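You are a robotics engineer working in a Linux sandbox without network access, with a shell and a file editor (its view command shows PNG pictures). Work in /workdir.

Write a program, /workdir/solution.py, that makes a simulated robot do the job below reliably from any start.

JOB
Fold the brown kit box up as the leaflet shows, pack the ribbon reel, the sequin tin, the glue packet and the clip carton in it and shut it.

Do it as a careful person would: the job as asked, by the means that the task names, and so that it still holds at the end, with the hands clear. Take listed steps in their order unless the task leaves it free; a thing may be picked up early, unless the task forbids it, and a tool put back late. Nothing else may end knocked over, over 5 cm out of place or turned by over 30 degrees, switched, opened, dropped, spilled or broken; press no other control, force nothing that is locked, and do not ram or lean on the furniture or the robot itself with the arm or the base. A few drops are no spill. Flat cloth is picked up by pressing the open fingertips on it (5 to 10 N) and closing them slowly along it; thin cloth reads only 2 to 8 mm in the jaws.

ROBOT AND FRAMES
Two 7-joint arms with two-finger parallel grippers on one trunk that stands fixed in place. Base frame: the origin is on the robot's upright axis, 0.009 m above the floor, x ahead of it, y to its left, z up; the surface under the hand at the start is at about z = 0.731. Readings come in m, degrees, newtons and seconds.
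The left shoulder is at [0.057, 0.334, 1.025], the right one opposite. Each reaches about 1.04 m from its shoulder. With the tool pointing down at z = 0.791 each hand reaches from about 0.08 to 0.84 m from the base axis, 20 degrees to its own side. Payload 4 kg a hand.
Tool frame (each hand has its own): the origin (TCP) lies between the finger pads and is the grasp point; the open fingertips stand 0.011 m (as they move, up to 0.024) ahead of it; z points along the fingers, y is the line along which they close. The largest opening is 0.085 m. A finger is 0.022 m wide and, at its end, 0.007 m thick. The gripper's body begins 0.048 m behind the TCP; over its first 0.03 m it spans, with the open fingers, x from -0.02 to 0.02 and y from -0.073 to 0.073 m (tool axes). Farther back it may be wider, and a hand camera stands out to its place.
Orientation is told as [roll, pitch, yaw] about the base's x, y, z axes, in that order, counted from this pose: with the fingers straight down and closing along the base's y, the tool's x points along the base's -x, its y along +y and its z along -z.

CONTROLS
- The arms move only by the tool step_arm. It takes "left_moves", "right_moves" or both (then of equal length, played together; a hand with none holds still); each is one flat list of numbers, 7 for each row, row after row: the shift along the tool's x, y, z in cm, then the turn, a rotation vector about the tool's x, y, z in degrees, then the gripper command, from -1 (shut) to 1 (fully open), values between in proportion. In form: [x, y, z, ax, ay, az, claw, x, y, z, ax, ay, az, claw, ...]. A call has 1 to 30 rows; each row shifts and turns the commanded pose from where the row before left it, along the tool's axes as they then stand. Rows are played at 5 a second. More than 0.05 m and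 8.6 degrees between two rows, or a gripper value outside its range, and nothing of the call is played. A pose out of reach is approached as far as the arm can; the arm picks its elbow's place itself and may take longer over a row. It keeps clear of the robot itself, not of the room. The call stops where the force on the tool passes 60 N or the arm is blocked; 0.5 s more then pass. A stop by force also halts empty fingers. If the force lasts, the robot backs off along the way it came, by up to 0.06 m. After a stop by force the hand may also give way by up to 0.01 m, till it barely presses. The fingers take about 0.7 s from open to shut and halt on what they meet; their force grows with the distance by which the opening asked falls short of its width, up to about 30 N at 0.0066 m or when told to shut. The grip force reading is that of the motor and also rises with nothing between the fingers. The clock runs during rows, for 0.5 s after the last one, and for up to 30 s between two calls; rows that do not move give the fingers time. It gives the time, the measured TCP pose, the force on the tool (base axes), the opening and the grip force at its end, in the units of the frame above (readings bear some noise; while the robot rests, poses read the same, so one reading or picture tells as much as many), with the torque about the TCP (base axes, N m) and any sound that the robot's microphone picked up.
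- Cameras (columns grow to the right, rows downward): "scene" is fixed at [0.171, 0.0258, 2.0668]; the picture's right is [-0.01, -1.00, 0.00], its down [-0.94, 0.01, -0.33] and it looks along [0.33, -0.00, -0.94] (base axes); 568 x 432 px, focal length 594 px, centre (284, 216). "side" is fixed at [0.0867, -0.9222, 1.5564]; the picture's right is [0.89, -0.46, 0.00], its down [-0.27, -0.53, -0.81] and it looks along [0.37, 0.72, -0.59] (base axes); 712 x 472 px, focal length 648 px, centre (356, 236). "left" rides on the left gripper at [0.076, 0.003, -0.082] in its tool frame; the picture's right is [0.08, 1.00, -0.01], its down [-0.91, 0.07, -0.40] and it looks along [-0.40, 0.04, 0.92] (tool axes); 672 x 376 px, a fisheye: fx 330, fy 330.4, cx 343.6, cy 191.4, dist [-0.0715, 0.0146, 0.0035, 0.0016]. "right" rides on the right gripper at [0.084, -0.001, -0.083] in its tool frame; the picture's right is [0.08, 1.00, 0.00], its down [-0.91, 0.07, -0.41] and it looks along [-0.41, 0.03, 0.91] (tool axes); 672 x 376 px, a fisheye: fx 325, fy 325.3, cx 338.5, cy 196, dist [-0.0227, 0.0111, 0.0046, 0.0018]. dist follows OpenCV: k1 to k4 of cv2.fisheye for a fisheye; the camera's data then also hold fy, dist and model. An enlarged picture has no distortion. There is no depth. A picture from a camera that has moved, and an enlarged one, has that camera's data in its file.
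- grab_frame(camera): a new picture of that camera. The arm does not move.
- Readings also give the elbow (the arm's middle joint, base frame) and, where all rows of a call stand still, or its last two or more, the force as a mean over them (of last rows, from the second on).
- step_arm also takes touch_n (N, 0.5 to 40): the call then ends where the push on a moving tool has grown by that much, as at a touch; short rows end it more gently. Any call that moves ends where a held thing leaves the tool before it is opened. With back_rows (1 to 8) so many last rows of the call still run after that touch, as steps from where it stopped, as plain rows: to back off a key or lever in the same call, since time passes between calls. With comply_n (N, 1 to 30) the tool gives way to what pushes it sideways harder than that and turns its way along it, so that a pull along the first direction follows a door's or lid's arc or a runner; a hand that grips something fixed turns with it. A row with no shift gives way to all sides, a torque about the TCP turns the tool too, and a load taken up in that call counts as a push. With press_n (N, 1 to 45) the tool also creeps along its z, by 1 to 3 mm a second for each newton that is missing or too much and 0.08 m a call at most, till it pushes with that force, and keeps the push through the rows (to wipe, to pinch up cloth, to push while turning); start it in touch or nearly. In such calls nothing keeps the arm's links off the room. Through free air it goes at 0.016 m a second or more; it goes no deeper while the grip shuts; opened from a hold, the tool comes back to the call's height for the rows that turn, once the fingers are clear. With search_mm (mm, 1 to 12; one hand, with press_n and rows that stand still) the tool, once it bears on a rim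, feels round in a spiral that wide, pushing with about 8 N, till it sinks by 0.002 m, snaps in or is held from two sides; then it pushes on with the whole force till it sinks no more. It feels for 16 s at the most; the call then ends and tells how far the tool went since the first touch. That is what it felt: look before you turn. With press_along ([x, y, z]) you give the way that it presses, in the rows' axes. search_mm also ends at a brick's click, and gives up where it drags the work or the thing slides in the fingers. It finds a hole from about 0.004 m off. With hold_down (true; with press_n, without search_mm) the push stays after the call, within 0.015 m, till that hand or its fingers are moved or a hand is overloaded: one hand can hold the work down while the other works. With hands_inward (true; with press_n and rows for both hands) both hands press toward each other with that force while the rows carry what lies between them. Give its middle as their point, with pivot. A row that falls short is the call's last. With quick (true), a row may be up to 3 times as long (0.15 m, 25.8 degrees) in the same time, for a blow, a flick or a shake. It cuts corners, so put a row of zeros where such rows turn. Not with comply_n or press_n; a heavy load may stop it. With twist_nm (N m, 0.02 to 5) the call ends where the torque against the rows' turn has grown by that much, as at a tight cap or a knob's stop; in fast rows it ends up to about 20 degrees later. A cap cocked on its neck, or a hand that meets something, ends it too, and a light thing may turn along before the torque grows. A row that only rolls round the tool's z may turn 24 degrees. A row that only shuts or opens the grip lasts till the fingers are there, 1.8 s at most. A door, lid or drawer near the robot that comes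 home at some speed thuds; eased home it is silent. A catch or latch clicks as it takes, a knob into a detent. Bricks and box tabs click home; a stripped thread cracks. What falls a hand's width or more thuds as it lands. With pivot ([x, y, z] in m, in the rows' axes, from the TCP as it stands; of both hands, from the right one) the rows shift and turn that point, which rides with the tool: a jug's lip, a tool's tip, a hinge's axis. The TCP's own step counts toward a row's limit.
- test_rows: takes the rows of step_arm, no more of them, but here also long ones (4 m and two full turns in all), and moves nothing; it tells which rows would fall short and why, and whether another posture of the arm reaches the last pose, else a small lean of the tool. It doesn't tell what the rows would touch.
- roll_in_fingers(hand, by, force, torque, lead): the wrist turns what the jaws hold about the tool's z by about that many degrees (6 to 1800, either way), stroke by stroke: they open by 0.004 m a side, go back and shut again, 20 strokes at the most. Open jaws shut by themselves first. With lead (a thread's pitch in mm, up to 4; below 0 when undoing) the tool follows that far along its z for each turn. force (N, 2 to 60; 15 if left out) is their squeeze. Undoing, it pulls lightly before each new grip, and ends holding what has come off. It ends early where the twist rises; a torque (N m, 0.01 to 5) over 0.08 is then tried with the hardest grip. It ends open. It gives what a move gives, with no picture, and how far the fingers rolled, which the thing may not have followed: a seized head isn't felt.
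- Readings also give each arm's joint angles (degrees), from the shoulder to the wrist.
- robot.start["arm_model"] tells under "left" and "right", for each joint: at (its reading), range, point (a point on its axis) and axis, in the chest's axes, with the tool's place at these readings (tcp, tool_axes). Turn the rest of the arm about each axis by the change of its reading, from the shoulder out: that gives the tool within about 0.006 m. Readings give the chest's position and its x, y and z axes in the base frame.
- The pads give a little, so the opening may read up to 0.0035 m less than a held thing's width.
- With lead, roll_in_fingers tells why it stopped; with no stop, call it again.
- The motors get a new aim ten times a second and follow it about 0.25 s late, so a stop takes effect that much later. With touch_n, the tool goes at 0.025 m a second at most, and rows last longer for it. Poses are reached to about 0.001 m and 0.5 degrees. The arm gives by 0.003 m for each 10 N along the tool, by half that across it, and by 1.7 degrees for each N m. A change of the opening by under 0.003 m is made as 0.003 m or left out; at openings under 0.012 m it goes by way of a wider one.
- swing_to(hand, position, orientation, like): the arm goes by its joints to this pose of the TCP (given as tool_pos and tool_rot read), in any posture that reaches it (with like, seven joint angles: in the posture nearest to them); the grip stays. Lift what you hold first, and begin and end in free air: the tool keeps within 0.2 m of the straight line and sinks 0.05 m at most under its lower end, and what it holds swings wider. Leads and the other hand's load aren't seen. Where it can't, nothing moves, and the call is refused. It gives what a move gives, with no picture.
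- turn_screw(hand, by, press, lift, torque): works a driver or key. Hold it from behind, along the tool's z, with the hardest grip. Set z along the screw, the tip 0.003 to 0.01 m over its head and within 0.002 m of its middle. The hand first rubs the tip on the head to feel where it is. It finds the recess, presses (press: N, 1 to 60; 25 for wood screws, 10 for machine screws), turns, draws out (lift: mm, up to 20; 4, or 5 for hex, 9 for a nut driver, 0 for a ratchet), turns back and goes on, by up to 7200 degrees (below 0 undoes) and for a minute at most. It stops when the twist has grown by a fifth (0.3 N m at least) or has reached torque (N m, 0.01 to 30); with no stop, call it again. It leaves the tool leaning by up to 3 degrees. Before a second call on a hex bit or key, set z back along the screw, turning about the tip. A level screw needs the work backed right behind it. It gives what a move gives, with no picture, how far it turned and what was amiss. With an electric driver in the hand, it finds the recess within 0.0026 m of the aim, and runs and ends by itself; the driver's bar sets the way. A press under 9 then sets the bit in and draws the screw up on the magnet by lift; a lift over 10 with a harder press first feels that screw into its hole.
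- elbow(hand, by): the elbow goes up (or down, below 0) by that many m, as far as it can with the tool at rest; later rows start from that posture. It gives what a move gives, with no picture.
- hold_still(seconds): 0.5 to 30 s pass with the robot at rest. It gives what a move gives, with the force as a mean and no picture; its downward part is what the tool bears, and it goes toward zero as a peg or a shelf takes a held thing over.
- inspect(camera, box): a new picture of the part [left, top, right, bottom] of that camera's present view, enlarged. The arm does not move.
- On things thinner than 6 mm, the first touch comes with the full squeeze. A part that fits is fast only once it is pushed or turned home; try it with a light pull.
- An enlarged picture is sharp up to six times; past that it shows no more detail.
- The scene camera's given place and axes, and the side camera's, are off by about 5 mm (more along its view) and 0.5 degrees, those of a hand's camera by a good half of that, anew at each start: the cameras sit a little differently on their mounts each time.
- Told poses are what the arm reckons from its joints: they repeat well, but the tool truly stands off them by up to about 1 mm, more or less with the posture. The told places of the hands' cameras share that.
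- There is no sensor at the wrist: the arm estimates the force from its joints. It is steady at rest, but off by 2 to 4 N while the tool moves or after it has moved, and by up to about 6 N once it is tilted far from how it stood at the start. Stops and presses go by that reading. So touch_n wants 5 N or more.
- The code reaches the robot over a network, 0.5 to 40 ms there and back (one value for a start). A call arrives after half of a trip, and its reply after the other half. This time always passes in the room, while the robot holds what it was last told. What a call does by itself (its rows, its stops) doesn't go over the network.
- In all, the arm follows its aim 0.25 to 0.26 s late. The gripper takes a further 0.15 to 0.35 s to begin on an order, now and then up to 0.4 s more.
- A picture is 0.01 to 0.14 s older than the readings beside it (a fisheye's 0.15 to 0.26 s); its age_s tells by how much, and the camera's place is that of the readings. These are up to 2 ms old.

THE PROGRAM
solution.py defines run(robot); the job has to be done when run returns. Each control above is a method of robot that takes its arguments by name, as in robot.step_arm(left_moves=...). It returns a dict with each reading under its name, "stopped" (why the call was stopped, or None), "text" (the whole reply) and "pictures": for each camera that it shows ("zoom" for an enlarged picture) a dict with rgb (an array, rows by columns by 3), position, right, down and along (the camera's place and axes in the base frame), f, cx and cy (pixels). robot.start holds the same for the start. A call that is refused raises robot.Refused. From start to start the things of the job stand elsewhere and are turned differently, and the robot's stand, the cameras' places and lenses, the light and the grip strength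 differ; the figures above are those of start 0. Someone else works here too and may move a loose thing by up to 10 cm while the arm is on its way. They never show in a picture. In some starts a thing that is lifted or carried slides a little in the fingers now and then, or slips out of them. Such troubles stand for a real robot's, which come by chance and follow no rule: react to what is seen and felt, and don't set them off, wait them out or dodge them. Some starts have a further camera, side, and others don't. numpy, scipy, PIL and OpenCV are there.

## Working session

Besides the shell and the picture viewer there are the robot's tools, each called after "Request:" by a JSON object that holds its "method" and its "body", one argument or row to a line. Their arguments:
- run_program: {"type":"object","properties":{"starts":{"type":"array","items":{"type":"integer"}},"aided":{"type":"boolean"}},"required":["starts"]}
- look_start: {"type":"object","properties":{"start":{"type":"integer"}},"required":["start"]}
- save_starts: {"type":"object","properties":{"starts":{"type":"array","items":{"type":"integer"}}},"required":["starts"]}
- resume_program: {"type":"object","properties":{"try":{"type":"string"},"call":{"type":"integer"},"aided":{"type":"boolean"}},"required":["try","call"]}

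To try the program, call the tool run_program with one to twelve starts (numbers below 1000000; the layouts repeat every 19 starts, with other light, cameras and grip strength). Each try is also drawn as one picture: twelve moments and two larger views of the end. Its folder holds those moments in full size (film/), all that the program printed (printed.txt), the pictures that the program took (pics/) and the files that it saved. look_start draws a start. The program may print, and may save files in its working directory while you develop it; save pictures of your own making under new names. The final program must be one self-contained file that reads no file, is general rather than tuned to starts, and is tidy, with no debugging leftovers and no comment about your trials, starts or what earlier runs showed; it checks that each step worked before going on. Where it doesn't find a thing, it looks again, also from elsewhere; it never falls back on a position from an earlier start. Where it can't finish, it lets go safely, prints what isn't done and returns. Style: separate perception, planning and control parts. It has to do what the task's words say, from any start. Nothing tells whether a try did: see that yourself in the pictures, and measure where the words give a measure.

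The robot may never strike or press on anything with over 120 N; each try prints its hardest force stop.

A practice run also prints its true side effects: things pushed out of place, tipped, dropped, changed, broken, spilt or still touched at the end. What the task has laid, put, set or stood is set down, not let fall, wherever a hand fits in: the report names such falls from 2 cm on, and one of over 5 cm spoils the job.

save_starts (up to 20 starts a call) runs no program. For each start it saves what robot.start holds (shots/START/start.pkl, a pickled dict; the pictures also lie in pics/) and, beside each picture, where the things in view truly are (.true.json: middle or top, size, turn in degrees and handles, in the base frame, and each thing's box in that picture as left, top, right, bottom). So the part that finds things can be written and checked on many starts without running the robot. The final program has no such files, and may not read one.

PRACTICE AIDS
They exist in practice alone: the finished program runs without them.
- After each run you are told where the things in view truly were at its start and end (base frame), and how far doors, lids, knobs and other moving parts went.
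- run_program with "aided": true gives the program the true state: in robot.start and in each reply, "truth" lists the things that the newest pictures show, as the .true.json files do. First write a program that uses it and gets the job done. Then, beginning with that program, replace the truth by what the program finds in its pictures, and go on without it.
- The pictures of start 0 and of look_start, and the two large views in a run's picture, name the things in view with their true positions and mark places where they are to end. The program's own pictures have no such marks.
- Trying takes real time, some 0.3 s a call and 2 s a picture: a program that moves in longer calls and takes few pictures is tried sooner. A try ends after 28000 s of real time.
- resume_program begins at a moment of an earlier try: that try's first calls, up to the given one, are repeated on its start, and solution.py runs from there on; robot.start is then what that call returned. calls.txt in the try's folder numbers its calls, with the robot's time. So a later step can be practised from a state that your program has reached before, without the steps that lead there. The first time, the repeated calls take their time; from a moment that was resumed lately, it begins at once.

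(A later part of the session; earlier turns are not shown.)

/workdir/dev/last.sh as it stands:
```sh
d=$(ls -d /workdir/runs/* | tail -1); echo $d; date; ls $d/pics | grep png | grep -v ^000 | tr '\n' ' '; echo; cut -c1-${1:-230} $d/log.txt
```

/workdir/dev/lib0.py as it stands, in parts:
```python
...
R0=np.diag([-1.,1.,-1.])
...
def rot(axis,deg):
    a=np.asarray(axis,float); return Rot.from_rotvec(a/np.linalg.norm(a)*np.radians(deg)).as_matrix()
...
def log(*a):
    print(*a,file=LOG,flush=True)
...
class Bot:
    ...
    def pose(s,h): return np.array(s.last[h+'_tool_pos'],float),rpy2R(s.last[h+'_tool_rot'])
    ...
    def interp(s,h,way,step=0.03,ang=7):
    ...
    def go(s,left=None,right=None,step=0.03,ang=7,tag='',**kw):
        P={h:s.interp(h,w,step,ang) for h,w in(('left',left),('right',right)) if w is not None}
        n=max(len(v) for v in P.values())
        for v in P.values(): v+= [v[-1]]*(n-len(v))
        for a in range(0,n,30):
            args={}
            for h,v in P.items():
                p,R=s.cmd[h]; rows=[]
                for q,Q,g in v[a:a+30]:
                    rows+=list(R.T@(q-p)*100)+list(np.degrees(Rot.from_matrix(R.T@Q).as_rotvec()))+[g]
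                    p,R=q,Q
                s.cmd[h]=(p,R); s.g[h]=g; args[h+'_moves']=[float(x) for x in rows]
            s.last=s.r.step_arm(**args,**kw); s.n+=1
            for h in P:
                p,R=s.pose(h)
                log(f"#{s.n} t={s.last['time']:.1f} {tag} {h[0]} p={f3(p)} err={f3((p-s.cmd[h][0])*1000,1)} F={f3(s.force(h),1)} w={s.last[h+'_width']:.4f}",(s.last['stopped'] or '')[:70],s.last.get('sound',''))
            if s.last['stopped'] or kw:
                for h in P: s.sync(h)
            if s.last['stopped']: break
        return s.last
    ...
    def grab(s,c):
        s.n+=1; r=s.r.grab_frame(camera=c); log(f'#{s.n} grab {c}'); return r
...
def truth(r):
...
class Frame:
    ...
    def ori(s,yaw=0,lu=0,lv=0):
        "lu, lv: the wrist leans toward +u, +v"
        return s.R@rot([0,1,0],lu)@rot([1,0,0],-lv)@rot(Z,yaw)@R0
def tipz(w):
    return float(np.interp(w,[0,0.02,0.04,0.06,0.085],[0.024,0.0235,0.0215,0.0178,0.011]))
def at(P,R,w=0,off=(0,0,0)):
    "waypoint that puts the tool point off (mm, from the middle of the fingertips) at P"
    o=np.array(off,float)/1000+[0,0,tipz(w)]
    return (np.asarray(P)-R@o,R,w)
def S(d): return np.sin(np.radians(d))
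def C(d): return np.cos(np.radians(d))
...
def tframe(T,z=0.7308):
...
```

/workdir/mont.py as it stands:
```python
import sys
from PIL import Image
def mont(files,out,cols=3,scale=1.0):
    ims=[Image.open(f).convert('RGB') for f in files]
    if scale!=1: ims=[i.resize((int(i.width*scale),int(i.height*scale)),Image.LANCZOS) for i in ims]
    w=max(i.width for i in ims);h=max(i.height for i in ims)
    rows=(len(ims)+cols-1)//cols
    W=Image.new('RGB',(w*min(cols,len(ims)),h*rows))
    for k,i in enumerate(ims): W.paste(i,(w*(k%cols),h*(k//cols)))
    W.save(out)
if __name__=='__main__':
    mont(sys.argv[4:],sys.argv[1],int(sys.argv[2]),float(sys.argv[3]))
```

```bash
sh /workdir/dev/last.sh 260
```

```text
/workdir/runs/006_start0
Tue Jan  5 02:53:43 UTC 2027
008_right.png 010_right.png 012_right.png 021_right.png 023_right.png 026_right.png 
#1 t=3.6  l p=[0.6149, 0.1146, 0.7656] err=[0.0, 0.3, 0.2] F=[1.2, 0.1, -0.9] w=0.0000  
#1 t=3.6  r p=[0.4491, 0.1024, 0.7618] err=[-0.3, 0.1, -0.2] F=[-0.8, -0.2, -0.1] w=0.0000  
#2 t=5.5  l p=[0.6154, 0.1145, 0.7573] err=[0.5, 0.2, 3.9] F=[0.9, 0.6, 1.1] w=0.0000 stopped in row 6 (left hand): the force on the tool changed by as much 
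#3 t=7.6  r p=[0.4495, 0.1021, 0.7545] err=[0.1, -0.2, 5.5] F=[-0.7, -0.3, -0.1] w=0.0000 stopped in row 7 (right hand): the force on the tool changed by as muc 
#4 t=8.8  l p=[0.6156, 0.1142, 0.7561] err=[0.2, -0.3, 18.8] F=[-9.1, 6.3, 30.5] w=0.0000  
#5 t=11.7  l p=[0.6177, 0.114, 0.7561] err=[2.3, -0.5, 18.8] F=[-5.4, 4.9, 29.0] w=0.0000  
#5 t=11.7  r p=[0.476, 0.1006, 0.788] err=[-0.2, -0.5, -0.2] F=[0.4, 0.3, -1.2] w=0.0000  
#6 grab right
   T: box [0.597, 0.101, 0.732] 177.0 tilt 0, fr axis [1.0, -0.04, 0.0]
#7 t=12.6  l p=[0.6177, 0.1139, 0.7561] err=[2.3, -0.6, 18.8] F=[-5.1, 4.8, 28.7] w=0.0000  
#7 t=12.6  r p=[0.4457, 0.1007, 0.798] err=[-0.5, -0.4, -0.2] F=[0.1, 0.8, -0.3] w=0.0000  
#8 grab right
   T: box [0.597, 0.101, 0.732] 177.0 tilt 0, fr axis [1.0, -0.04, 0.0]
#9 t=14.0  l p=[0.6154, 0.1145, 0.8375] err=[0.0, 0.0, 0.2] F=[1.1, 0.8, -1.8] w=0.0000  
#9 t=14.0  r p=[0.446, 0.101, 0.8574] err=[-0.2, -0.1, -0.8] F=[-0.2, -0.7, -1.4] w=0.0000  
#10 grab right
   T: box [0.596, 0.102, 0.732] 178.0 tilt 0, fr axis [1.0, -0.04, 0.0]
   frame [0.5956, 0.1024, -2.3537]
#11 t=16.8  l p=[0.6068, -0.1102, 0.7652] err=[-0.1, -0.1, -0.2] F=[1.6, 1.0, -1.1] w=0.0000  
#11 t=16.8  r p=[0.4529, -0.1232, 0.7619] err=[-1.0, 0.0, -0.1] F=[-0.4, 1.1, 0.1] w=0.0000  
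#12 t=18.7  l p=[0.6074, -0.11, 0.7576] err=[0.5, 0.1, 4.2] F=[1.1, 1.4, 0.8] w=0.0000 stopped in row 6 (left hand): the force on the tool changed by as much 
#13 t=20.6  r p=[0.4533, -0.1233, 0.7545] err=[-0.6, -0.1, 5.5] F=[-0.9, 0.8, 0.6] w=0.0000 stopped in row 7 (right hand): the force on the tool changed by as muc 
#14 t=21.8  l p=[0.6083, -0.1108, 0.7562] err=[0.9, -0.8, 18.6] F=[-5.0, 7.7, 23.5] w=0.0000  
#15 t=22.5  r p=[0.4583, -0.1239, 0.7545] err=[-0.6, -0.5, -0.3] F=[-1.2, -0.1, -0.6] w=0.0000  
#16 t=25.2  r p=[0.4749, -0.1246, 0.7713] err=[16.0, -1.2, 0.5] F=[0.0, 0.6, -0.3] w=0.0000  
#17 grab right
   T: right lid wing=1, box [0.6, 0.1, 0.732] 178.0 tilt 0, ba axis [-1.0, 0.04, 0.0]
#18 t=26.4  l p=[0.6114, -0.1117, 0.7563] err=[4.0, -1.7, 18.7] F=[-0.5, 4.2, 21.2] w=0.0000  
#18 t=26.4  r p=[0.4445, -0.1241, 0.7814] err=[-0.4, 0.5, 0.1] F=[0.3, -0.6, -1.0] w=0.0000  
#19 grab right
   T: right lid wing=1, box [0.6, 0.1, 0.732] 178.0 tilt 0, ba axis [-1.0, 0.04, 0.0]
#20 t=27.8  l p=[0.6071, -0.1103, 0.8374] err=[-0.3, -0.3, -0.2] F=[1.7, 1.4, -2.0] w=0.0000  
#20 t=27.8  r p=[0.4448, -0.1246, 0.8412] err=[-0.1, 0.0, -0.1] F=[0.5, 0.9, -0.1] w=0.0000  
#21 grab right
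   T: right lid wing=1, box [0.599, 0.101, 0.732] 177.0 tilt 0, ba axis [-1.0, 0.04, 0.0]
   frame [0.5987, 0.1012, -2.548]
```

```bash
cd /workdir; cat > dev/e2.py <<'E'
def run(robot):
    b=Bot(robot); F=Frame(0.5943,0.102,0.7308,-2.57)
    RL=F.ori(lv=25); RR=F.ori(yaw=90,lu=-8,lv=0)
    W=0.06
    for name,v0,hu,L in (('right lid wing',-225,-76.5,39.8),):
        off=(0,30,0)
        log('ydir',RR[:,1])
        b.go(left=[at(F.p(50,v0+5,80),RL),at(F.p(50,v0+5,12),RL)],right=[at(F.p(hu-L-5,v0,80),RR,W,off),at(F.p(hu-L-5,v0,8),RR,W,off)])
        b.go(left=[at(F.p(50,v0+5,0),RL)],touch_n=6,step=.002)
        b.go(right=[at(F.p(hu-L-5,v0,-5),RR,W,off)],touch_n=6,step=.002)
        p0=b.pose('right')[0]+Z*0.0005+F.R[:,0]*0.005
        b.go(left=[(b.cmd['left'][0]-Z*0.02,)]*2,step=0.01)
        def arc2(th,d): return (p0+F.R@[d+L-L*C(th),0,L*S(th)]/1000,)
        b.go(right=[arc2(0,0),arc2(0,5),arc2(0,10),arc2(0,10)],left=[(None,)])
        T=truth(b.grab('right'))
        for ths in ((2,4,6),(10,15,20),(30,40)):
            b.go(right=[arc2(t,10) for t in ths],left=[(None,)])
            T=truth(b.grab('right'))
        b.go(right=[(b.cmd['right'][0]+[-0.02,0,0.01],)],left=[(None,)]); T=truth(b.grab('right'))
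        b.go(left=[(b.cmd['left'][0]+Z*0.1,),([0.45,0.3,0.95],)],right=[(b.cmd['right'][0]+Z*0.06,)])
        F=tframe(truth(b.grab('right')))
    # one handed
    hu=-81.5;L=47.3; RR=F.ori(yaw=90,lu=-2.2); W=0.058; off=(0,29,0)
    b.go(right=[at(F.p(hu-L-3,0,60),RR,W,off),at(F.p(hu-L-3,0,8),RR,W,off)])
    b.go(right=[at(F.p(hu-L-3,0,-5),RR,W,off)],touch_n=6,step=.002)
    p0=b.pose('right')[0]-Z*0.006
    b.go(right=[(p0,)]*2)
    b.go(right=[(p0,None,0.05)]*4)
    T=truth(b.grab('right'))
    piv=p0+RR@[0,-0.027,0.019]
    for ths in ((2,4,6),(10,15,20),(25,30)):
        b.go(right=[(piv+rot(F.R[:,1],t)@(p0-piv),rot(F.R[:,1],t)@RR) for t in ths]); T=truth(b.grab('right'))
    b.go(right=[(None,None,0.07)]*3+[(b.cmd['right'][0]+Z*0.08,)]); T=truth(b.grab('right'))
    # finger shape
    for lu in (0,10,20,30,45):
        R=rot([1,0,0],lu)@rot(Z,-90)@R0 if False else rot([0,1,0],-lu)@R0
        b.go(right=[at([0.40,-0.2,0.80],R),at([0.40,-0.2,0.745],R)])
        b.go(right=[at([0.40,-0.2,0.725],R)],touch_n=6,step=.002)
        p,Q=b.pose('right'); log('lean',lu,(p+Q[:,2]*0.024)[2])
E
cat dev/lib0.py dev/e2.py > solution.py
```

```text
(no output)
```

Request:
{"method": "run_program", "body": {
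  "starts": [0],
  "aided": true
}}

```text
start 0: the program ran to its end; ended at 51 s after 39 calls; force stops 0; side effects: none; picture: runs/007_start0/film.png
truly, at the start (base frame, m): brown kit box middle [0.594, 0.102, 0.732], turned 177.0 degrees; ribbon reel middle [0.512, 0.345, 0.74], turned -66.0 degrees; brown kit box inside top [0.594, 0.1, 0.734], turned 177.0 degrees; sequin tin middle [0.617, 0.333, 0.74], turned -93.0 degrees; glue packet middle [0.485, -0.352, 0.74], turned -113.0 degrees; clip carton middle [0.649, -0.341, 0.739], turned -75.0 degrees; brown kit box lid flap middle [0.58, -0.215, 0.732], turned to 0.0 degrees (shut 90.0, open 0.0); brown kit box right lid wing middle [0.489, -0.113, 0.732], turned to 0.0 degrees (shut 90.0, open 0.0); brown kit box lid middle [0.585, -0.114, 0.732], turned to 0.0 degrees (shut 90.0, open 0.0); brown kit box right front ear middle [0.494, 0.219, 0.732], turned to -0.0 degrees (shut 90.0, open 0.0); brown kit box left lid wing middle [0.68, -0.121, 0.732], turned to 0.0 degrees (shut 90.0, open 0.0); brown kit box right back ear middle [0.484, -0.003, 0.732], turned to 0.0 degrees (shut 90.0, open 0.0); brown kit box inner wall middle [0.602, 0.267, 0.732], turned to 0.0 degrees (shut 90.0, open 0.0); brown kit box wall top middle [0.6, 0.24, 0.732], turned to -0.0 degrees (shut 90.0, open 0.0); brown kit box back wall middle [0.589, -0.009, 0.732], turned to -0.0 degrees (shut 90.0, open 0.0); brown kit box front wall middle [0.599, 0.213, 0.732], turned to -0.0 degrees (shut 90.0, open 0.0)
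truly, at the end (base frame, m): brown kit box middle [0.595, 0.101, 0.732], turned 178.0 degrees; ribbon reel middle [0.512, 0.345, 0.74], turned -66.0 degrees; brown kit box inside top [0.595, 0.099, 0.734], turned 178.0 degrees; sequin tin middle [0.617, 0.333, 0.74], turned -93.0 degrees; glue packet middle [0.485, -0.352, 0.74], turned -113.0 degrees; clip carton middle [0.649, -0.341, 0.739], turned -75.0 degrees; brown kit box right lid wing middle [0.491, -0.114, 0.732], turned to 0.8 degrees (shut 90.0, open 0.0); brown kit box lid flap middle [0.582, -0.216, 0.732], turned to 0.0 degrees (shut 90.0, open 0.0); brown kit box lid middle [0.586, -0.115, 0.732], turned to 0.0 degrees (shut 90.0, open 0.0); brown kit box right back ear middle [0.485, -0.005, 0.732], turned to 0.0 degrees (shut 90.0, open 0.0); brown kit box right front ear middle [0.494, 0.218, 0.732], turned to 0.0 degrees (shut 90.0, open 0.0); brown kit box inner wall middle [0.602, 0.266, 0.732], turned to 0.0 degrees (shut 90.0, open 0.0); brown kit box wall top middle [0.6, 0.239, 0.732], turned to 0.0 degrees (shut 90.0, open 0.0); brown kit box front wall middle [0.599, 0.212, 0.732], turned to 0.0 degrees (shut 90.0, open 0.0); brown kit box back wall middle [0.591, -0.01, 0.732], turned to -0.0 degrees (shut 90.0, open 0.0); brown kit box right side middle [0.489, 0.105, 0.732], turned to 0.0 degrees (shut 90.0, open 0.0)
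truly, parts that move: brown kit box lid flap turns from 90 (shut) to 0 (open) degrees: 0 at the start, 0 to 0 on the way, 0 at the end; brown kit box right lid wing turns from 90 (shut) to 0 (open) degrees: 0 at the start, 0 to 0.8 on the way, 0.8 at the end; brown kit box lid turns from 90 (shut) to 0 (open) degrees: 0 at the start, 0 to 0 on the way, 0 at the end; brown kit box right front ear turns from 90 (shut) to 0 (open) degrees: -0 at the start, -0 to -0 on the way, 0 at the end; brown kit box left lid wing turns from 90 (shut) to 0 (open) degrees: 0 at the start, 0 to 0.1 on the way, 0.1 at the end; brown kit box right back ear turns from 90 (shut) to 0 (open) degrees: 0 at the start, 0 to 0 on the way, 0 at the end; brown kit box inner wall turns from 90 (shut) to 0 (open) degrees: 0 at the start, 0 to 0 on the way, 0 at the end; brown kit box wall top turns from 90 (shut) to 0 (open) degrees: -0 at the start, -0 to -0 on the way, 0 at the end
```

```bash
sh /workdir/dev/last.sh 260 | grep -v grab
```

```text
/workdir/runs/007_start0
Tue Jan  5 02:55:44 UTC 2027
007_right.png 010_right.png 012_right.png 014_right.png 016_right.png 019_right.png 025_right.png 027_right.png 029_right.png 031_right.png 034_right.png 
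ydir [-0.98927204  0.04440354 -0.1391731 ]
#1 t=4.9  l p=[0.6354, -0.1096, 0.7653] err=[0.6, 0.3, 0.7] F=[0.5, 0.8, -1.4] w=0.0000  
#1 t=4.9  r p=[0.4902, -0.1184, 0.7604] err=[-0.0, 0.2, -0.2] F=[0.1, 1.0, -0.3] w=0.0605  
#2 t=7.0  l p=[0.6357, -0.1096, 0.757] err=[0.9, 0.3, 4.4] F=[0.9, 1.3, 0.9] w=0.0000 stopped in row 6 (left hand): the force on the tool changed by as much 
#3 t=8.9  r p=[0.4901, -0.1178, 0.7539] err=[-0.1, 0.8, 6.3] F=[-0.6, 0.5, -0.7] w=0.0605 stopped in row 7 (right hand): the force on the tool changed by as muc 
#4 t=10.0  l p=[0.6368, -0.1105, 0.7555] err=[1.1, -0.9, 18.5] F=[-5.9, 7.6, 23.3] w=0.0000  
#5 t=11.2  l p=[0.6384, -0.1112, 0.7556] err=[2.7, -1.6, 18.6] F=[-3.4, 5.2, 21.8] w=0.0000  
#5 t=11.2  r p=[0.4983, -0.1195, 0.754] err=[-6.8, -1.0, -0.4] F=[-3.1, 1.8, -1.7] w=0.0608  
   T: right lid wing=0, box [0.596, 0.1, 0.732] 178.0 tilt 0, ba axis [-1.0, 0.04, 0.0]
#7 t=12.4  l p=[0.6385, -0.1113, 0.7556] err=[2.8, -1.7, 18.6] F=[-3.1, 5.0, 21.5] w=0.0000  
#7 t=12.4  r p=[0.5008, -0.1213, 0.759] err=[-4.5, -2.8, 0.4] F=[-1.2, 0.8, -0.5] w=0.0605  
   T: right lid wing=1, box [0.596, 0.1, 0.732] 178.0 tilt 0, ba axis [-1.0, 0.04, 0.0]
#9 t=13.6  l p=[0.6385, -0.1113, 0.7556] err=[2.8, -1.7, 18.6] F=[-3.0, 4.9, 21.3] w=0.0000  
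#9 t=13.6  r p=[0.5014, -0.1206, 0.765] err=[-6.1, -2.0, -3.0] F=[-0.5, -0.2, -1.0] w=0.0605  
   T: right lid wing=1, box [0.596, 0.1, 0.732] 178.0 tilt 0, ba axis [-1.0, 0.04, 0.0]
#11 t=14.3  l p=[0.6386, -0.1113, 0.7556] err=[2.9, -1.7, 18.6] F=[-3.0, 5.0, 21.4] w=0.0000  
#11 t=14.3  r p=[0.5014, -0.1205, 0.7653] err=[-13.0, -1.6, -14.7] F=[-0.4, 0.3, -1.0] w=0.0605  
   T: right lid wing=1, box [0.596, 0.1, 0.732] 178.0 tilt 0, ba axis [-1.0, 0.04, 0.0]
#13 t=15.1  l p=[0.6386, -0.1113, 0.7556] err=[2.9, -1.7, 18.6] F=[-2.8, 4.8, 21.3] w=0.0000  
#13 t=15.1  r p=[0.4819, -0.1204, 0.776] err=[-12.5, -1.5, -14.0] F=[-0.6, 0.5, -0.8] w=0.0605  
   T: right lid wing=1, box [0.596, 0.1, 0.732] 178.0 tilt 0, ba axis [-1.0, 0.04, 0.0]
#15 t=19.7  l p=[0.4502, 0.3005, 0.9499] err=[0.2, 0.5, -0.1] F=[0.8, -0.1, -1.7] w=0.0000  
#15 t=19.7  r p=[0.4813, -0.1205, 0.8351] err=[-13.1, -1.6, -14.9] F=[-0.7, 1.4, -0.4] w=0.0605  
   T: right lid wing=1, box [0.595, 0.101, 0.732] 178.0 tilt 0, fr axis [1.0, -0.04, 0.0]
   frame [0.595, 0.1011, -2.3332]
#17 t=21.9  r p=[0.4825, 0.0577, 0.8029] err=[-9.1, -47.6, 44.8] F=[-1.0, 0.1, -0.1] w=0.0573  
#18 t=23.8  r p=[0.4827, 0.057, 0.7904] err=[-8.9, -48.3, 45.3] F=[0.9, 1.5, 0.6] w=0.0573  
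#19 t=24.7  r p=[0.4829, 0.0571, 0.7839] err=[0.2, 0.1, -0.5] F=[-1.0, 1.4, 0.7] w=0.0573  
#20 t=26.5  r p=[0.4829, 0.0571, 0.7839] err=[0.2, 0.1, -0.5] F=[-1.0, 1.5, 0.6] w=0.0503  
   T: right lid wing=1, box [0.595, 0.101, 0.732] 178.0 tilt 0, fr axis [1.0, -0.04, 0.0]
#22 t=27.2  r p=[0.4838, 0.056, 0.7843] err=[-0.9, -0.9, -2.9] F=[-0.5, 1.2, -0.1] w=0.0503  
   T: right lid wing=1, box [0.595, 0.101, 0.732] 178.0 tilt 0, fr axis [1.0, -0.04, 0.0]
#24 t=28.0  r p=[0.4838, 0.0559, 0.7844] err=[-6.7, -0.8, -8.4] F=[-0.5, 1.2, 0.0] w=0.0503  
   T: right lid wing=1, box [0.595, 0.101, 0.732] 178.0 tilt 0, fr axis [1.0, -0.04, 0.0]
#26 t=28.8  r p=[0.4842, 0.055, 0.7841] err=[-11.2, -1.5, -11.7] F=[-0.4, 0.5, -0.1] w=0.0503  
   T: right lid wing=1, box [0.595, 0.101, 0.732] 178.0 tilt 0, fr axis [1.0, -0.04, 0.0]
#28 t=31.0  r p=[0.4431, 0.057, 0.8525] err=[-52.3, 0.5, -23.3] F=[-0.6, 0.2, -1.3] w=0.0706  
   T: right lid wing=1, box [0.595, 0.101, 0.732] 178.0 tilt 0, fr axis [1.0, -0.04, 0.0]
#30 t=34.4  r p=[0.3852, -0.1789, 0.7704] err=[-14.8, 21.1, 1.4] F=[-0.3, 0.5, -0.4] w=0.0000  
#31 t=36.8  r p=[0.3928, -0.1783, 0.7569] err=[-7.2, 21.7, 7.9] F=[-0.3, 1.9, -1.1] w=0.0000 stopped in row 10 (right hand): the force on the tool changed by as mu 
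lean 0 0.7359056584921096
#32 t=38.4  r p=[0.3947, -0.2011, 0.7681] err=[-1.1, -1.1, -0.5] F=[-0.2, 1.9, 0.0] w=0.0000  
#33 t=40.5  r p=[0.3961, -0.2005, 0.756] err=[0.3, -0.5, 7.4] F=[0.0, 0.2, -1.1] w=0.0000 stopped in row 8 (right hand): the force on the tool changed by as muc 
lean 10 0.7323577002595231
#34 t=42.0  r p=[0.3911, -0.1997, 0.7676] err=[-0.7, 0.3, 0.0] F=[0.4, 0.8, -0.7] w=0.0000  
#35 t=44.2  r p=[0.3917, -0.2003, 0.7565] err=[-0.1, -0.3, 8.9] F=[-1.3, 1.1, -0.1] w=0.0000 stopped in row 8 (right hand): the force on the tool changed by as muc 
lean 20 0.7339331193231183
#36 t=45.4  r p=[0.3894, -0.1982, 0.8115] err=[1.4, 1.8, 45.7] F=[-0.2, 1.2, -1.1] w=0.0000  
#37 t=48.0  r p=[0.3909, -0.1972, 0.7914] err=[2.9, 2.8, 45.6] F=[0.4, 1.2, -0.5] w=0.0000  
lean 30 0.7701521388353402
#38 t=48.8  r p=[0.391, -0.1972, 0.7915] err=[8.0, 2.8, 29.5] F=[0.5, 1.1, -0.6] w=0.0000  
#39 t=50.7  r p=[0.3893, -0.1963, 0.7799] err=[6.3, 3.7, 37.9] F=[-0.5, 0.7, -0.8] w=0.0000  
lean 45 0.7586521388353402
```

```bash
cd /workdir; python3 - <<'E'
s=open('dev/e2.py').read()
s=s.replace("    W=0.06\n","    W=0.06\n    b.go(right=[(None,F.ori(yaw=y)) for y in(-90,-180,-270)],ang=20)\n")
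s=s[:s.index("    # finger shape")]
open('dev/e2.py','w').write(s)
s=open('dev/lib0.py').read()
s=s.replace("""w={s.last[h+'_width']:.4f}",""","""w={s.last[h+'_width']:.4f}",np.round(s.last[h+'_joint angles']).astype(int).tolist() if np.linalg.norm((p-s.cmd[h][0])[:2])>0.005 else '',""").replace("[:70]","[:18]")
open('dev/lib0.py','w').write(s)
E
cat dev/lib0.py dev/e2.py > solution.py
```

```text
(no output)
```

Request:
{"method": "run_program", "body": {
  "starts": [0],
  "aided": true
}}

```text
start 0: the program ran to its end; ended at 41 s after 30 calls; force stops 0; side effects: none; picture: runs/008_start0/film.png
truly, at the start (base frame, m): brown kit box middle [0.594, 0.102, 0.732], turned 177.0 degrees; ribbon reel middle [0.512, 0.345, 0.74], turned -66.0 degrees; brown kit box inside top [0.594, 0.1, 0.734], turned 177.0 degrees; sequin tin middle [0.617, 0.333, 0.74], turned -93.0 degrees; glue packet middle [0.485, -0.352, 0.74], turned -113.0 degrees; clip carton middle [0.649, -0.341, 0.739], turned -75.0 degrees; brown kit box lid flap middle [0.58, -0.215, 0.732], turned to 0.0 degrees (shut 90.0, open 0.0); brown kit box right lid wing middle [0.489, -0.113, 0.732], turned to 0.0 degrees (shut 90.0, open 0.0); brown kit box lid middle [0.585, -0.114, 0.732], turned to 0.0 degrees (shut 90.0, open 0.0); brown kit box right front ear middle [0.494, 0.219, 0.732], turned to -0.0 degrees (shut 90.0, open 0.0); brown kit box left lid wing middle [0.68, -0.121, 0.732], turned to 0.0 degrees (shut 90.0, open 0.0); brown kit box right back ear middle [0.484, -0.003, 0.732], turned to 0.0 degrees (shut 90.0, open 0.0); brown kit box inner wall middle [0.602, 0.267, 0.732], turned to 0.0 degrees (shut 90.0, open 0.0); brown kit box wall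 top middle [0.6, 0.24, 0.732], turned to -0.0 degrees (shut 90.0, open 0.0); brown kit box back wall middle [0.589, -0.009, 0.732], turned to -0.0 degrees (shut 90.0, open 0.0); brown kit box front wall middle [0.599, 0.213, 0.732], turned to -0.0 degrees (shut 90.0, open 0.0)
truly, at the end (base frame, m): brown kit box middle [0.596, 0.101, 0.732], turned 177.0 degrees; ribbon reel middle [0.512, 0.345, 0.74], turned -66.0 degrees; brown kit box inside top [0.596, 0.099, 0.734], turned 177.0 degrees; sequin tin middle [0.617, 0.333, 0.74], turned -93.0 degrees; glue packet middle [0.485, -0.352, 0.74], turned -113.0 degrees; clip carton middle [0.649, -0.341, 0.739], turned -75.0 degrees; brown kit box right side middle [0.49, 0.107, 0.732], turned to 0.0 degrees (shut 90.0, open 0.0); brown kit box right back ear middle [0.484, -0.003, 0.732], turned to 0.0 degrees (shut 90.0, open 0.0); brown kit box right front ear middle [0.497, 0.219, 0.732], turned to 0.0 degrees (shut 90.0, open 0.0); brown kit box back wall middle [0.59, -0.009, 0.732], turned to -0.0 degrees (shut 90.0, open 0.0); brown kit box front wall middle [0.602, 0.212, 0.732], turned to 0.0 degrees (shut 90.0, open 0.0); brown kit box wall top middle [0.603, 0.239, 0.732], turned to -0.0 degrees (shut 90.0, open 0.0); brown kit box inner wall middle [0.605, 0.266, 0.732], turned to -0.0 degrees (shut 90.0, open 0.0); brown kit box left side middle [0.701, 0.095, 0.732], turned to 0.0 degrees (shut 90.0, open 0.0); brown kit box right lid wing middle [0.488, -0.113, 0.732], turned to 0.0 degrees (shut 90.0, open 0.0); brown kit box left back ear middle [0.695, -0.015, 0.732], turned to 0.0 degrees (shut 90.0, open 0.0)
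truly, parts that move: brown kit box lid flap turns from 90 (shut) to 0 (open) degrees: 0 at the start, 0 to 0 on the way, 0 at the end; brown kit box right lid wing turns from 90 (shut) to 0 (open) degrees: 0 at the start, 0 to 0 on the way, 0 at the end; brown kit box lid turns from 90 (shut) to 0 (open) degrees: 0 at the start, 0 to 0 on the way, 0 at the end; brown kit box right front ear turns from 90 (shut) to 0 (open) degrees: -0 at the start, -0 to -0 on the way, 0 at the end; brown kit box left lid wing turns from 90 (shut) to 0 (open) degrees: 0 at the start, 0 to 0.1 on the way, 0.1 at the end; brown kit box right back ear turns from 90 (shut) to 0 (open) degrees: 0 at the start, 0 to 0 on the way, 0 at the end; brown kit box inner wall turns from 90 (shut) to 0 (open) degrees: 0 at the start, 0 to 0 on the way, -0 at the end; brown kit box wall top turns from 90 (shut) to 0 (open) degrees: -0 at the start, -0 to -0 on the way, -0 at the end
```

```bash
sh /workdir/dev/last.sh 260 | grep -v grab
```

```text
/workdir/runs/008_start0
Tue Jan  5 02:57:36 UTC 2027
009_right.png 011_right.png 013_right.png 015_right.png 018_right.png 021_right.png 027_right.png 029_right.png 031_right.png 034_right.png 036_right.png 
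#1 t=4.5  r p=[0.5066, -0.1959, 0.976] err=[0.3, 0.2, 1.1] F=[0.2, 0.8, -0.7] w=0.0850   
ydir [-0.98927204  0.04440354 -0.1391731 ]
#2 t=8.9  l p=[0.6354, -0.1092, 0.7651] err=[0.6, 0.7, 0.5] F=[1.6, -0.1, -1.2] w=0.0000   
#2 t=8.9  r p=[0.4902, -0.1188, 0.7611] err=[-0.0, -0.2, 0.5] F=[0.0, 0.7, 0.2] w=0.0605   
#3 t=10.8  l p=[0.6353, -0.1101, 0.7571] err=[0.5, -0.2, 4.5] F=[2.0, 1.0, 0.2] w=0.0000  stopped in row 6 ( 
#4 t=12.8  r p=[0.4905, -0.119, 0.7537] err=[0.3, -0.4, 6.1] F=[-0.4, 0.7, 1.2] w=0.0605  stopped in row 7 ( 
#5 t=14.0  l p=[0.6367, -0.111, 0.7556] err=[1.4, -0.9, 18.5] F=[-5.3, 6.9, 22.3] w=0.0000   
#6 t=15.3  l p=[0.6368, -0.111, 0.7556] err=[1.5, -0.9, 18.5] F=[-4.9, 6.7, 22.2] w=0.0000   
#6 t=15.3  r p=[0.5042, -0.1192, 0.7562] err=[-1.3, 0.5, 2.0] F=[-2.9, 1.8, 3.3] w=0.0608   
   T: box [0.596, 0.101, 0.732] 177.0 tilt 0, ba axis [-1.0, 0.04, 0.0]
#8 t=16.5  l p=[0.6368, -0.111, 0.7556] err=[1.5, -0.9, 18.5] F=[-5.0, 6.8, 22.4] w=0.0000   
#8 t=16.5  r p=[0.5049, -0.1191, 0.7587] err=[-0.8, 0.6, 0.3] F=[-1.2, 0.6, -0.4] w=0.0605   
   T: box [0.596, 0.101, 0.732] 177.0 tilt 0, ba axis [-1.0, 0.04, 0.0]
#10 t=17.7  l p=[0.6368, -0.111, 0.7556] err=[1.5, -0.9, 18.5] F=[-5.0, 6.8, 22.3] w=0.0000   
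#10 t=17.7  r p=[0.5073, -0.1193, 0.7681] err=[-0.6, 0.5, 0.3] F=[-0.2, 0.3, -0.6] w=0.0605   
   T: box [0.596, 0.101, 0.732] 177.0 tilt 0, ba axis [-1.0, 0.04, 0.0]
#12 t=18.6  l p=[0.6368, -0.111, 0.7556] err=[1.5, -0.9, 18.5] F=[-4.9, 6.8, 22.3] w=0.0000   
#12 t=18.6  r p=[0.5141, -0.1196, 0.7801] err=[-0.7, 0.5, 0.3] F=[-1.8, 1.9, -0.9] w=0.0605   
   T: box [0.596, 0.101, 0.732] 177.0 tilt 0, ba axis [-1.0, 0.04, 0.0]
#14 t=20.2  l p=[0.6368, -0.111, 0.7556] err=[1.5, -0.9, 18.5] F=[-4.9, 6.7, 22.4] w=0.0000   
#14 t=20.2  r p=[0.4943, -0.1193, 0.79] err=[-0.5, 0.8, 0.2] F=[0.6, 0.9, -0.2] w=0.0605   
   T: box [0.596, 0.101, 0.732] 177.0 tilt 0, ba axis [-1.0, 0.04, 0.0]
#16 t=25.5  l p=[0.4505, 0.3005, 0.9496] err=[0.5, 0.5, -0.4] F=[1.5, 0.3, -2.4] w=0.0000   
#16 t=25.5  r p=[0.4946, -0.1203, 0.8491] err=[-0.2, -0.2, -0.7] F=[0.6, -0.2, -1.7] w=0.0605   
   T: box [0.595, 0.102, 0.732] 177.0 tilt 0, fr axis [1.0, -0.04, 0.0]
   frame [0.5951, 0.1014, -2.5949]
#18 t=28.2  r p=[0.492, 0.1056, 0.7577] err=[0.3, -0.5, -0.4] F=[-0.8, 0.4, 0.3] w=0.0573   
#19 t=30.1  r p=[0.4928, 0.1056, 0.7514] err=[1.1, -0.5, 6.3] F=[-0.5, 0.3, 1.1] w=0.0573  stopped in row 7 ( 
#20 t=31.1  r p=[0.4933, 0.1057, 0.751] err=[0.5, 0.1, 5.6] F=[-1.4, -0.8, 8.7] w=0.0581   
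#21 t=33.1  r p=[0.4925, 0.1062, 0.7524] err=[-0.3, 0.6, 7.0] F=[-4.0, -2.1, 11.2] w=0.0519   
   T: box [0.597, 0.101, 0.732] 177.0 tilt 0, fr axis [1.0, -0.05, 0.0]
#23 t=34.3  r p=[0.4949, 0.1065, 0.7551] err=[0.1, 1.0, 6.9] F=[-2.4, -2.0, 10.2] w=0.0511   
   T: right side=6, box [0.597, 0.102, 0.732] 177.0 tilt 0, fr axis [0.99, -0.05, -0.11]
#25 t=35.9  r p=[0.5041, 0.106, 0.7609] err=[3.5, 0.8, 7.1] F=[-1.8, -0.1, 1.8] w=0.0491  stopped in row 3 ( 
   T: box [0.597, 0.102, 0.732] 177.0 tilt 0, fr axis [1.0, -0.05, 0.0]
#27 t=37.0  r p=[0.5069, 0.1053, 0.7588] err=[1.4, 0.3, 2.0] F=[0.6, 0.7, 4.9] w=0.0507   
   T: box [0.59, 0.102, 0.732] 177.0 tilt 0, fr axis [1.0, -0.05, 0.0]
#29 t=40.8  r p=[0.5049, 0.105, 0.836] err=[-0.6, -0.0, -0.8] F=[-1.0, 0.2, -0.2] w=0.0698   
   T: box [0.596, 0.101, 0.732] 177.0 tilt 0, fr axis [1.0, -0.06, 0.0]
```

```bash
cd /workdir; python3 mont.py pics/a.png 2 1.0 runs/008_start0/pics/0{09,27,29,31}_right.png
```

```text
(no output)
```

View /workdir/pics/a.png

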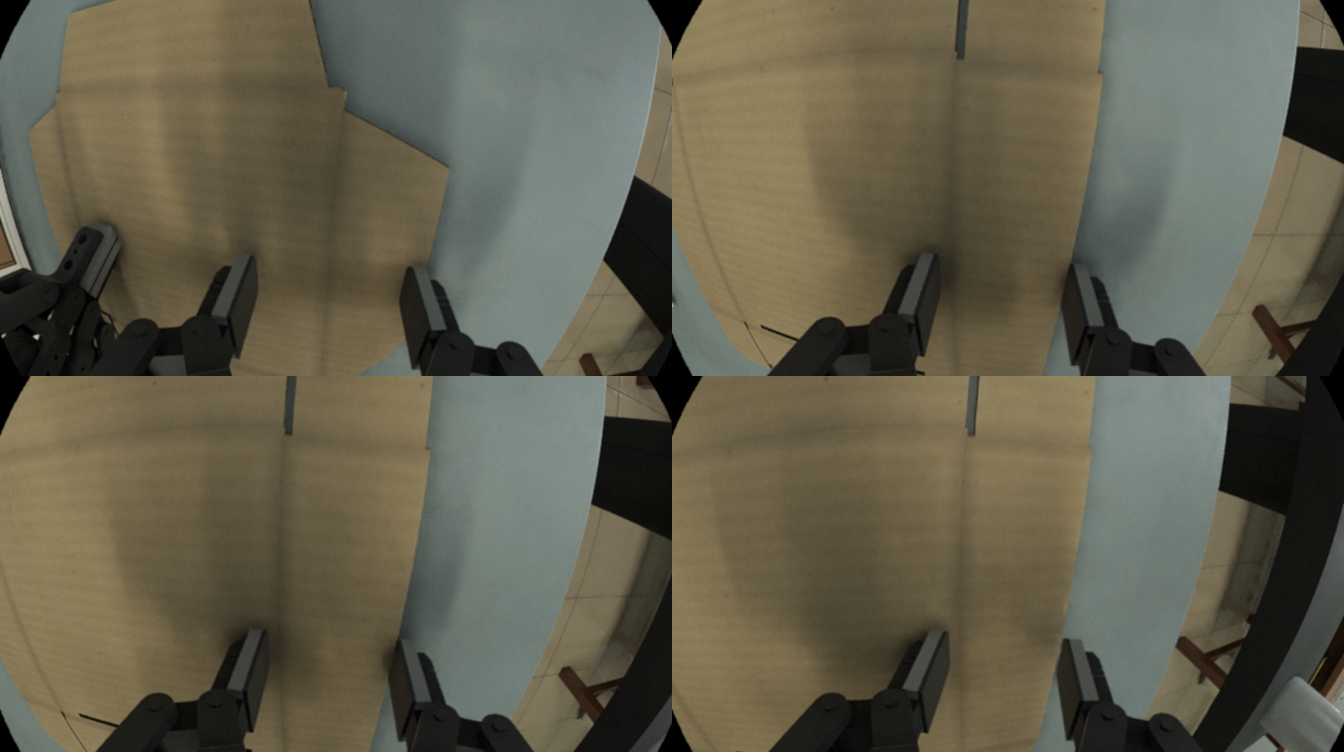

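```bash
cd /workdir; python3 - <<'E'
s=open('dev/lib0.py').read()
s=s.replace("return float(np.interp(w,[0,0.02,0.04,0.06,0.085],[0.024,0.0235,0.0215,0.0178,0.011]))","return float(0.024-0.05694+np.sqrt(0.05715**2-(w/2-0.0049)**2))").replace("[:18]","[:17]+(s.last['stopped'] or '')[30:60]")
open('dev/lib0.py','w').write(s)
E
cat > dev/e2.py <<'E'
def run(robot):
    b=Bot(robot); F=Frame(0.5943,0.102,0.7306,-2.57)
    b.go(left=[([0.4,0.4,1.0],)])
    for v0,hu,L,depth in ((0,-81.5,47.3,12),(-225,-76.5,39.8,7)):
        def pose(th,W,dz,du=0,phi=None):
            if phi is None: phi=np.degrees(np.arcsin((L*S(th)-2.9)/(W+5)))
            R=F.ori(yaw=-90,lu=phi)
            return at(F.p(hu-L*C(th)+du,v0,L*S(th)+dz),R,W/1000,(0,-W/2,0))
        b.go(right=[pose(0,78,80,-3),pose(0,78,8,-3)])
        b.go(right=[pose(0,78,-depth,-3)]*2,step=.005)
        b.go(right=[pose(0,72,-depth,1)]*3)
        T=truth(b.grab('right'))
        for seq in (((3,72),(6,69),(10,69)),((14,69),(18,66),(22,66)),((27,66),(32,63),(37,63)),((43,60),(50,57))):
            b.go(right=[pose(t,W,-depth,1) for t,W in seq]); T=truth(b.grab('right')); log(b.last['right_grip_force'],b.last['right_tool_rot'])
        for W in (50,42):
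            b.go(right=[(None,None,W/1000)]*2); T=truth(b.grab('right'))
        b.go(right=[(None,None,0.08)]*2+[(b.cmd['right'][0]+Z*0.08,)]); T=truth(b.grab('right'))
        F=tframe(T,0.7306)
E
cat dev/lib0.py dev/e2.py > solution.py
```

```text
(no output)
```

Request:
{"method": "run_program", "body": {
  "starts": [0],
  "aided": true
}}

```text
start 0: the program ran to its end; ended at 38 s after 37 calls; force stops 0; side effects: none; picture: runs/009_start0/film.png
truly, at the start (base frame, m): brown kit box middle [0.594, 0.102, 0.732], turned 177.0 degrees; ribbon reel middle [0.512, 0.345, 0.74], turned -66.0 degrees; brown kit box inside top [0.594, 0.1, 0.734], turned 177.0 degrees; sequin tin middle [0.617, 0.333, 0.74], turned -93.0 degrees; glue packet middle [0.485, -0.352, 0.74], turned -113.0 degrees; clip carton middle [0.649, -0.341, 0.739], turned -75.0 degrees; brown kit box lid flap middle [0.58, -0.215, 0.732], turned to 0.0 degrees (shut 90.0, open 0.0); brown kit box right lid wing middle [0.489, -0.113, 0.732], turned to 0.0 degrees (shut 90.0, open 0.0); brown kit box lid middle [0.585, -0.114, 0.732], turned to 0.0 degrees (shut 90.0, open 0.0); brown kit box right front ear middle [0.494, 0.219, 0.732], turned to -0.0 degrees (shut 90.0, open 0.0); brown kit box left lid wing middle [0.68, -0.121, 0.732], turned to 0.0 degrees (shut 90.0, open 0.0); brown kit box right back ear middle [0.484, -0.003, 0.732], turned to 0.0 degrees (shut 90.0, open 0.0); brown kit box inner wall middle [0.602, 0.267, 0.732], turned to 0.0 degrees (shut 90.0, open 0.0); brown kit box wall top middle [0.6, 0.24, 0.732], turned to -0.0 degrees (shut 90.0, open 0.0); brown kit box back wall middle [0.589, -0.009, 0.732], turned to -0.0 degrees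 (shut 90.0, open 0.0); brown kit box front wall middle [0.599, 0.213, 0.732], turned to -0.0 degrees (shut 90.0, open 0.0)
truly, at the end (base frame, m): brown kit box middle [0.592, 0.102, 0.732], turned 178.0 degrees; ribbon reel middle [0.512, 0.345, 0.74], turned -66.0 degrees; brown kit box inside top [0.592, 0.1, 0.734], turned 178.0 degrees; sequin tin middle [0.617, 0.333, 0.74], turned -93.0 degrees; glue packet middle [0.485, -0.352, 0.74], turned -113.0 degrees; clip carton middle [0.649, -0.341, 0.739], turned -75.0 degrees; brown kit box right lid wing middle [0.489, -0.114, 0.732], turned to 0.0 degrees (shut 90.0, open 0.0); brown kit box lid middle [0.584, -0.114, 0.732], turned to 0.0 degrees (shut 90.0, open 0.0); brown kit box lid flap middle [0.581, -0.215, 0.732], turned to 0.0 degrees (shut 90.0, open 0.0); brown kit box right back ear middle [0.483, -0.005, 0.732], turned to 0.0 degrees (shut 90.0, open 0.0); brown kit box back wall middle [0.588, -0.009, 0.732], turned to -0.0 degrees (shut 90.0, open 0.0); brown kit box left lid wing middle [0.68, -0.121, 0.732], turned to 0.0 degrees (shut 90.0, open 0.0); brown kit box left back ear middle [0.693, -0.012, 0.732], turned to 0.0 degrees (shut 90.0, open 0.0); brown kit box right side middle [0.486, 0.106, 0.732], turned to 0.5 degrees (shut 90.0, open 0.0); brown kit box left side middle [0.697, 0.098, 0.732], turned to 0.0 degrees (shut 90.0, open 0.0); brown kit box right front ear middle [0.49, 0.218, 0.732], turned to 0.0 degrees (shut 90.0, open 0.0)
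truly, parts that move: brown kit box lid flap turns from 90 (shut) to 0 (open) degrees: 0 at the start, 0 to 0 on the way, 0 at the end; brown kit box right lid wing turns from 90 (shut) to 0 (open) degrees: 0 at the start, 0 to 0 on the way, 0 at the end; brown kit box lid turns from 90 (shut) to 0 (open) degrees: 0 at the start, 0 to 0 on the way, 0 at the end; brown kit box right front ear turns from 90 (shut) to 0 (open) degrees: -0 at the start, -0 to -0 on the way, 0 at the end; brown kit box left lid wing turns from 90 (shut) to 0 (open) degrees: 0 at the start, 0 to 0 on the way, 0 at the end; brown kit box right back ear turns from 90 (shut) to 0 (open) degrees: 0 at the start, 0 to 0 on the way, 0 at the end; brown kit box inner wall turns from 90 (shut) to 0 (open) degrees: 0 at the start, 0 to 0 on the way, -0 at the end; brown kit box wall top turns from 90 (shut) to 0 (open) degrees: -0 at the start, -0 to -0 on the way, -0 at the end
```

```bash
sh /workdir/dev/last.sh 260 | grep -v grab
```

```text
/workdir/runs/009_start0
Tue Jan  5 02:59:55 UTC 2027
006_right.png 008_right.png 011_right.png 013_right.png 015_right.png 017_right.png 020_right.png 022_right.png 027_right.png 029_right.png 032_right.png 034_right.png 036_right.png 038_right.png 041_right.png 043_right.png 
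#1 t=1.6  l p=[0.3997, 0.4006, 1.0001] err=[-0.3, 0.6, 0.1] F=[1.9, -1.4, 0.2] w=0.0850   
#2 t=5.5  r p=[0.5009, 0.1062, 0.7535] err=[-0.2, 0.0, 0.6] F=[-1.4, 0.3, -1.0] w=0.0784   
#3 t=7.0  r p=[0.5024, 0.1064, 0.744] err=[1.3, 0.2, 11.1] F=[-3.3, -4.3, 17.0] w=0.0811   
#4 t=8.2  r p=[0.5031, 0.1074, 0.7465] err=[1.1, 1.3, 11.5] F=[-5.0, -3.6, 16.7] w=0.0749   
   T: box [0.596, 0.103, 0.732] 177.0 tilt 0, fr axis [1.0, -0.05, 0.0]
#6 t=10.3  r p=[0.5079, 0.1081, 0.7512] err=[5.0, 2.0, 11.0] F=[-1.6, 0.0, 1.0] w=0.0667 [35, 63, -19, 61, 17, 60, 34] stopped in row 3  the held thing left the tool; 
   T: right side=0, box [0.598, 0.103, 0.732] 177.0 tilt 0, fr axis [1.0, -0.05, -0.01]
0.5 [-2.3, 0.5, -92.5]
#8 t=11.9  r p=[0.5083, 0.1069, 0.749] err=[2.5, 0.9, 3.1] F=[1.9, 0.2, 3.8] w=0.0683   
   T: right side=0, box [0.586, 0.103, 0.732] 177.0 tilt 0, fr axis [1.0, -0.05, -0.01]
1.6 [-11.6, 0.5, -92.8]
#10 t=13.1  r p=[0.5127, 0.1063, 0.7525] err=[0.8, 0.6, 0.9] F=[-1.1, -1.2, 4.5] w=0.0655   
   T: right side=0, box [0.585, 0.102, 0.732] 177.0 tilt 0, fr axis [1.0, -0.04, -0.01]
0.4 [-22.0, -0.1, -92.6]
#12 t=14.5  r p=[0.5168, 0.1057, 0.7562] err=[-1.0, 0.3, 0.6] F=[-0.2, -1.1, 4.5] w=0.0597   
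   T: right side=0, box [0.585, 0.102, 0.732] 177.0 tilt 0, fr axis [1.0, -0.04, -0.01]
0.7 [-27.0, 0.4, -92.9]
#14 t=15.8  r p=[0.5167, 0.1052, 0.7564] err=[-1.1, -0.2, 0.8] F=[0.7, 0.6, 5.0] w=0.0526   
   T: right side=0, box [0.583, 0.102, 0.732] 178.0 tilt 0, fr axis [1.0, -0.04, -0.01]
#16 t=17.4  r p=[0.5157, 0.1053, 0.7556] err=[-2.1, -0.1, -0.0] F=[0.3, 0.0, 5.2] w=0.0437   
   T: right side=0, box [0.579, 0.103, 0.732] 178.0 tilt 0, fr axis [1.0, -0.04, -0.01]
#18 t=20.2  r p=[0.5077, 0.1052, 0.8327] err=[-10.1, -0.2, -2.9] F=[-1.7, 1.1, -0.6] w=0.0800 [35, 82, -25, 5, 5, 114, 46]  
   T: right side=0, box [0.59, 0.102, 0.732] 177.0 tilt 0, fr axis [1.0, -0.05, -0.01]
   frame [0.5897, 0.1017, -2.9885]
#20 t=23.6  r p=[0.494, -0.1192, 0.7487] err=[-3.3, -0.4, -4.2] F=[-0.5, 1.3, 0.0] w=0.0800   
#21 t=25.4  r p=[0.4952, -0.1179, 0.7412] err=[-2.1, 0.9, 3.3] F=[-3.3, 0.1, 13.0] w=0.0827   
#22 t=26.6  r p=[0.4982, -0.1182, 0.7437] err=[0.1, 0.6, 3.7] F=[-0.6, -0.8, 11.4] w=0.0749   
   T: right side=0, box [0.592, 0.102, 0.732] 177.0 tilt 0, fr axis [1.0, -0.05, -0.01]
#24 t=28.3  r p=[0.5001, -0.1179, 0.7489] err=[1.4, 1.0, 4.3] F=[0.2, -0.2, 2.4] w=0.0690  stopped in row 3  the held thing left the tool; 
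   T: right side=0, box [0.591, 0.102, 0.732] 177.0 tilt 0, fr axis [1.0, -0.05, -0.01]
0.2 [2.8, 0.3, -93.0]
#26 t=30.1  r p=[0.5036, -0.118, 0.7529] err=[2.6, 1.0, 3.4] F=[0.3, 0.7, 5.1] w=0.0675   
   T: right side=0, box [0.592, 0.103, 0.732] 177.0 tilt 0, fr axis [1.0, -0.05, -0.01]
2.6 [-8.8, 0.5, -92.8]
#28 t=31.8  r p=[0.508, -0.1186, 0.7562] err=[1.8, 0.6, 1.6] F=[0.1, 0.8, 4.7] w=0.0651   
   T: right side=0, box [0.591, 0.102, 0.732] 177.0 tilt 0, fr axis [1.0, -0.05, -0.01]
1.5 [-17.5, 0.4, -93.1]
#30 t=33.3  r p=[0.512, -0.1197, 0.7594] err=[1.0, -0.2, 0.9] F=[0.4, -0.6, 3.0] w=0.0585   
   T: right side=0, box [0.589, 0.101, 0.732] 177.0 tilt 0, fr axis [1.0, -0.06, -0.01]
0.7 [-26.0, 0.3, -93.0]
#32 t=34.7  r p=[0.5121, -0.1197, 0.7591] err=[1.1, -0.2, 0.6] F=[0.3, -0.7, 3.7] w=0.0515   
   T: right side=0, box [0.588, 0.101, 0.732] 177.0 tilt 0, fr axis [1.0, -0.06, -0.01]
#34 t=36.1  r p=[0.5118, -0.1197, 0.759] err=[0.8, -0.2, 0.5] F=[-0.1, 0.5, 3.6] w=0.0429   
   T: right side=0, box [0.587, 0.101, 0.732] 176.0 tilt 0, fr axis [1.0, -0.07, -0.01]
#36 t=38.2  r p=[0.5112, -0.1202, 0.8379] err=[0.2, -0.7, -0.6] F=[-0.7, 0.5, 0.7] w=0.0800   
   T: right side=0, box [0.592, 0.102, 0.732] 178.0 tilt 0, fr axis [1.0, -0.03, -0.01]
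   frame [0.5917, 0.1018, -2.0387]
```

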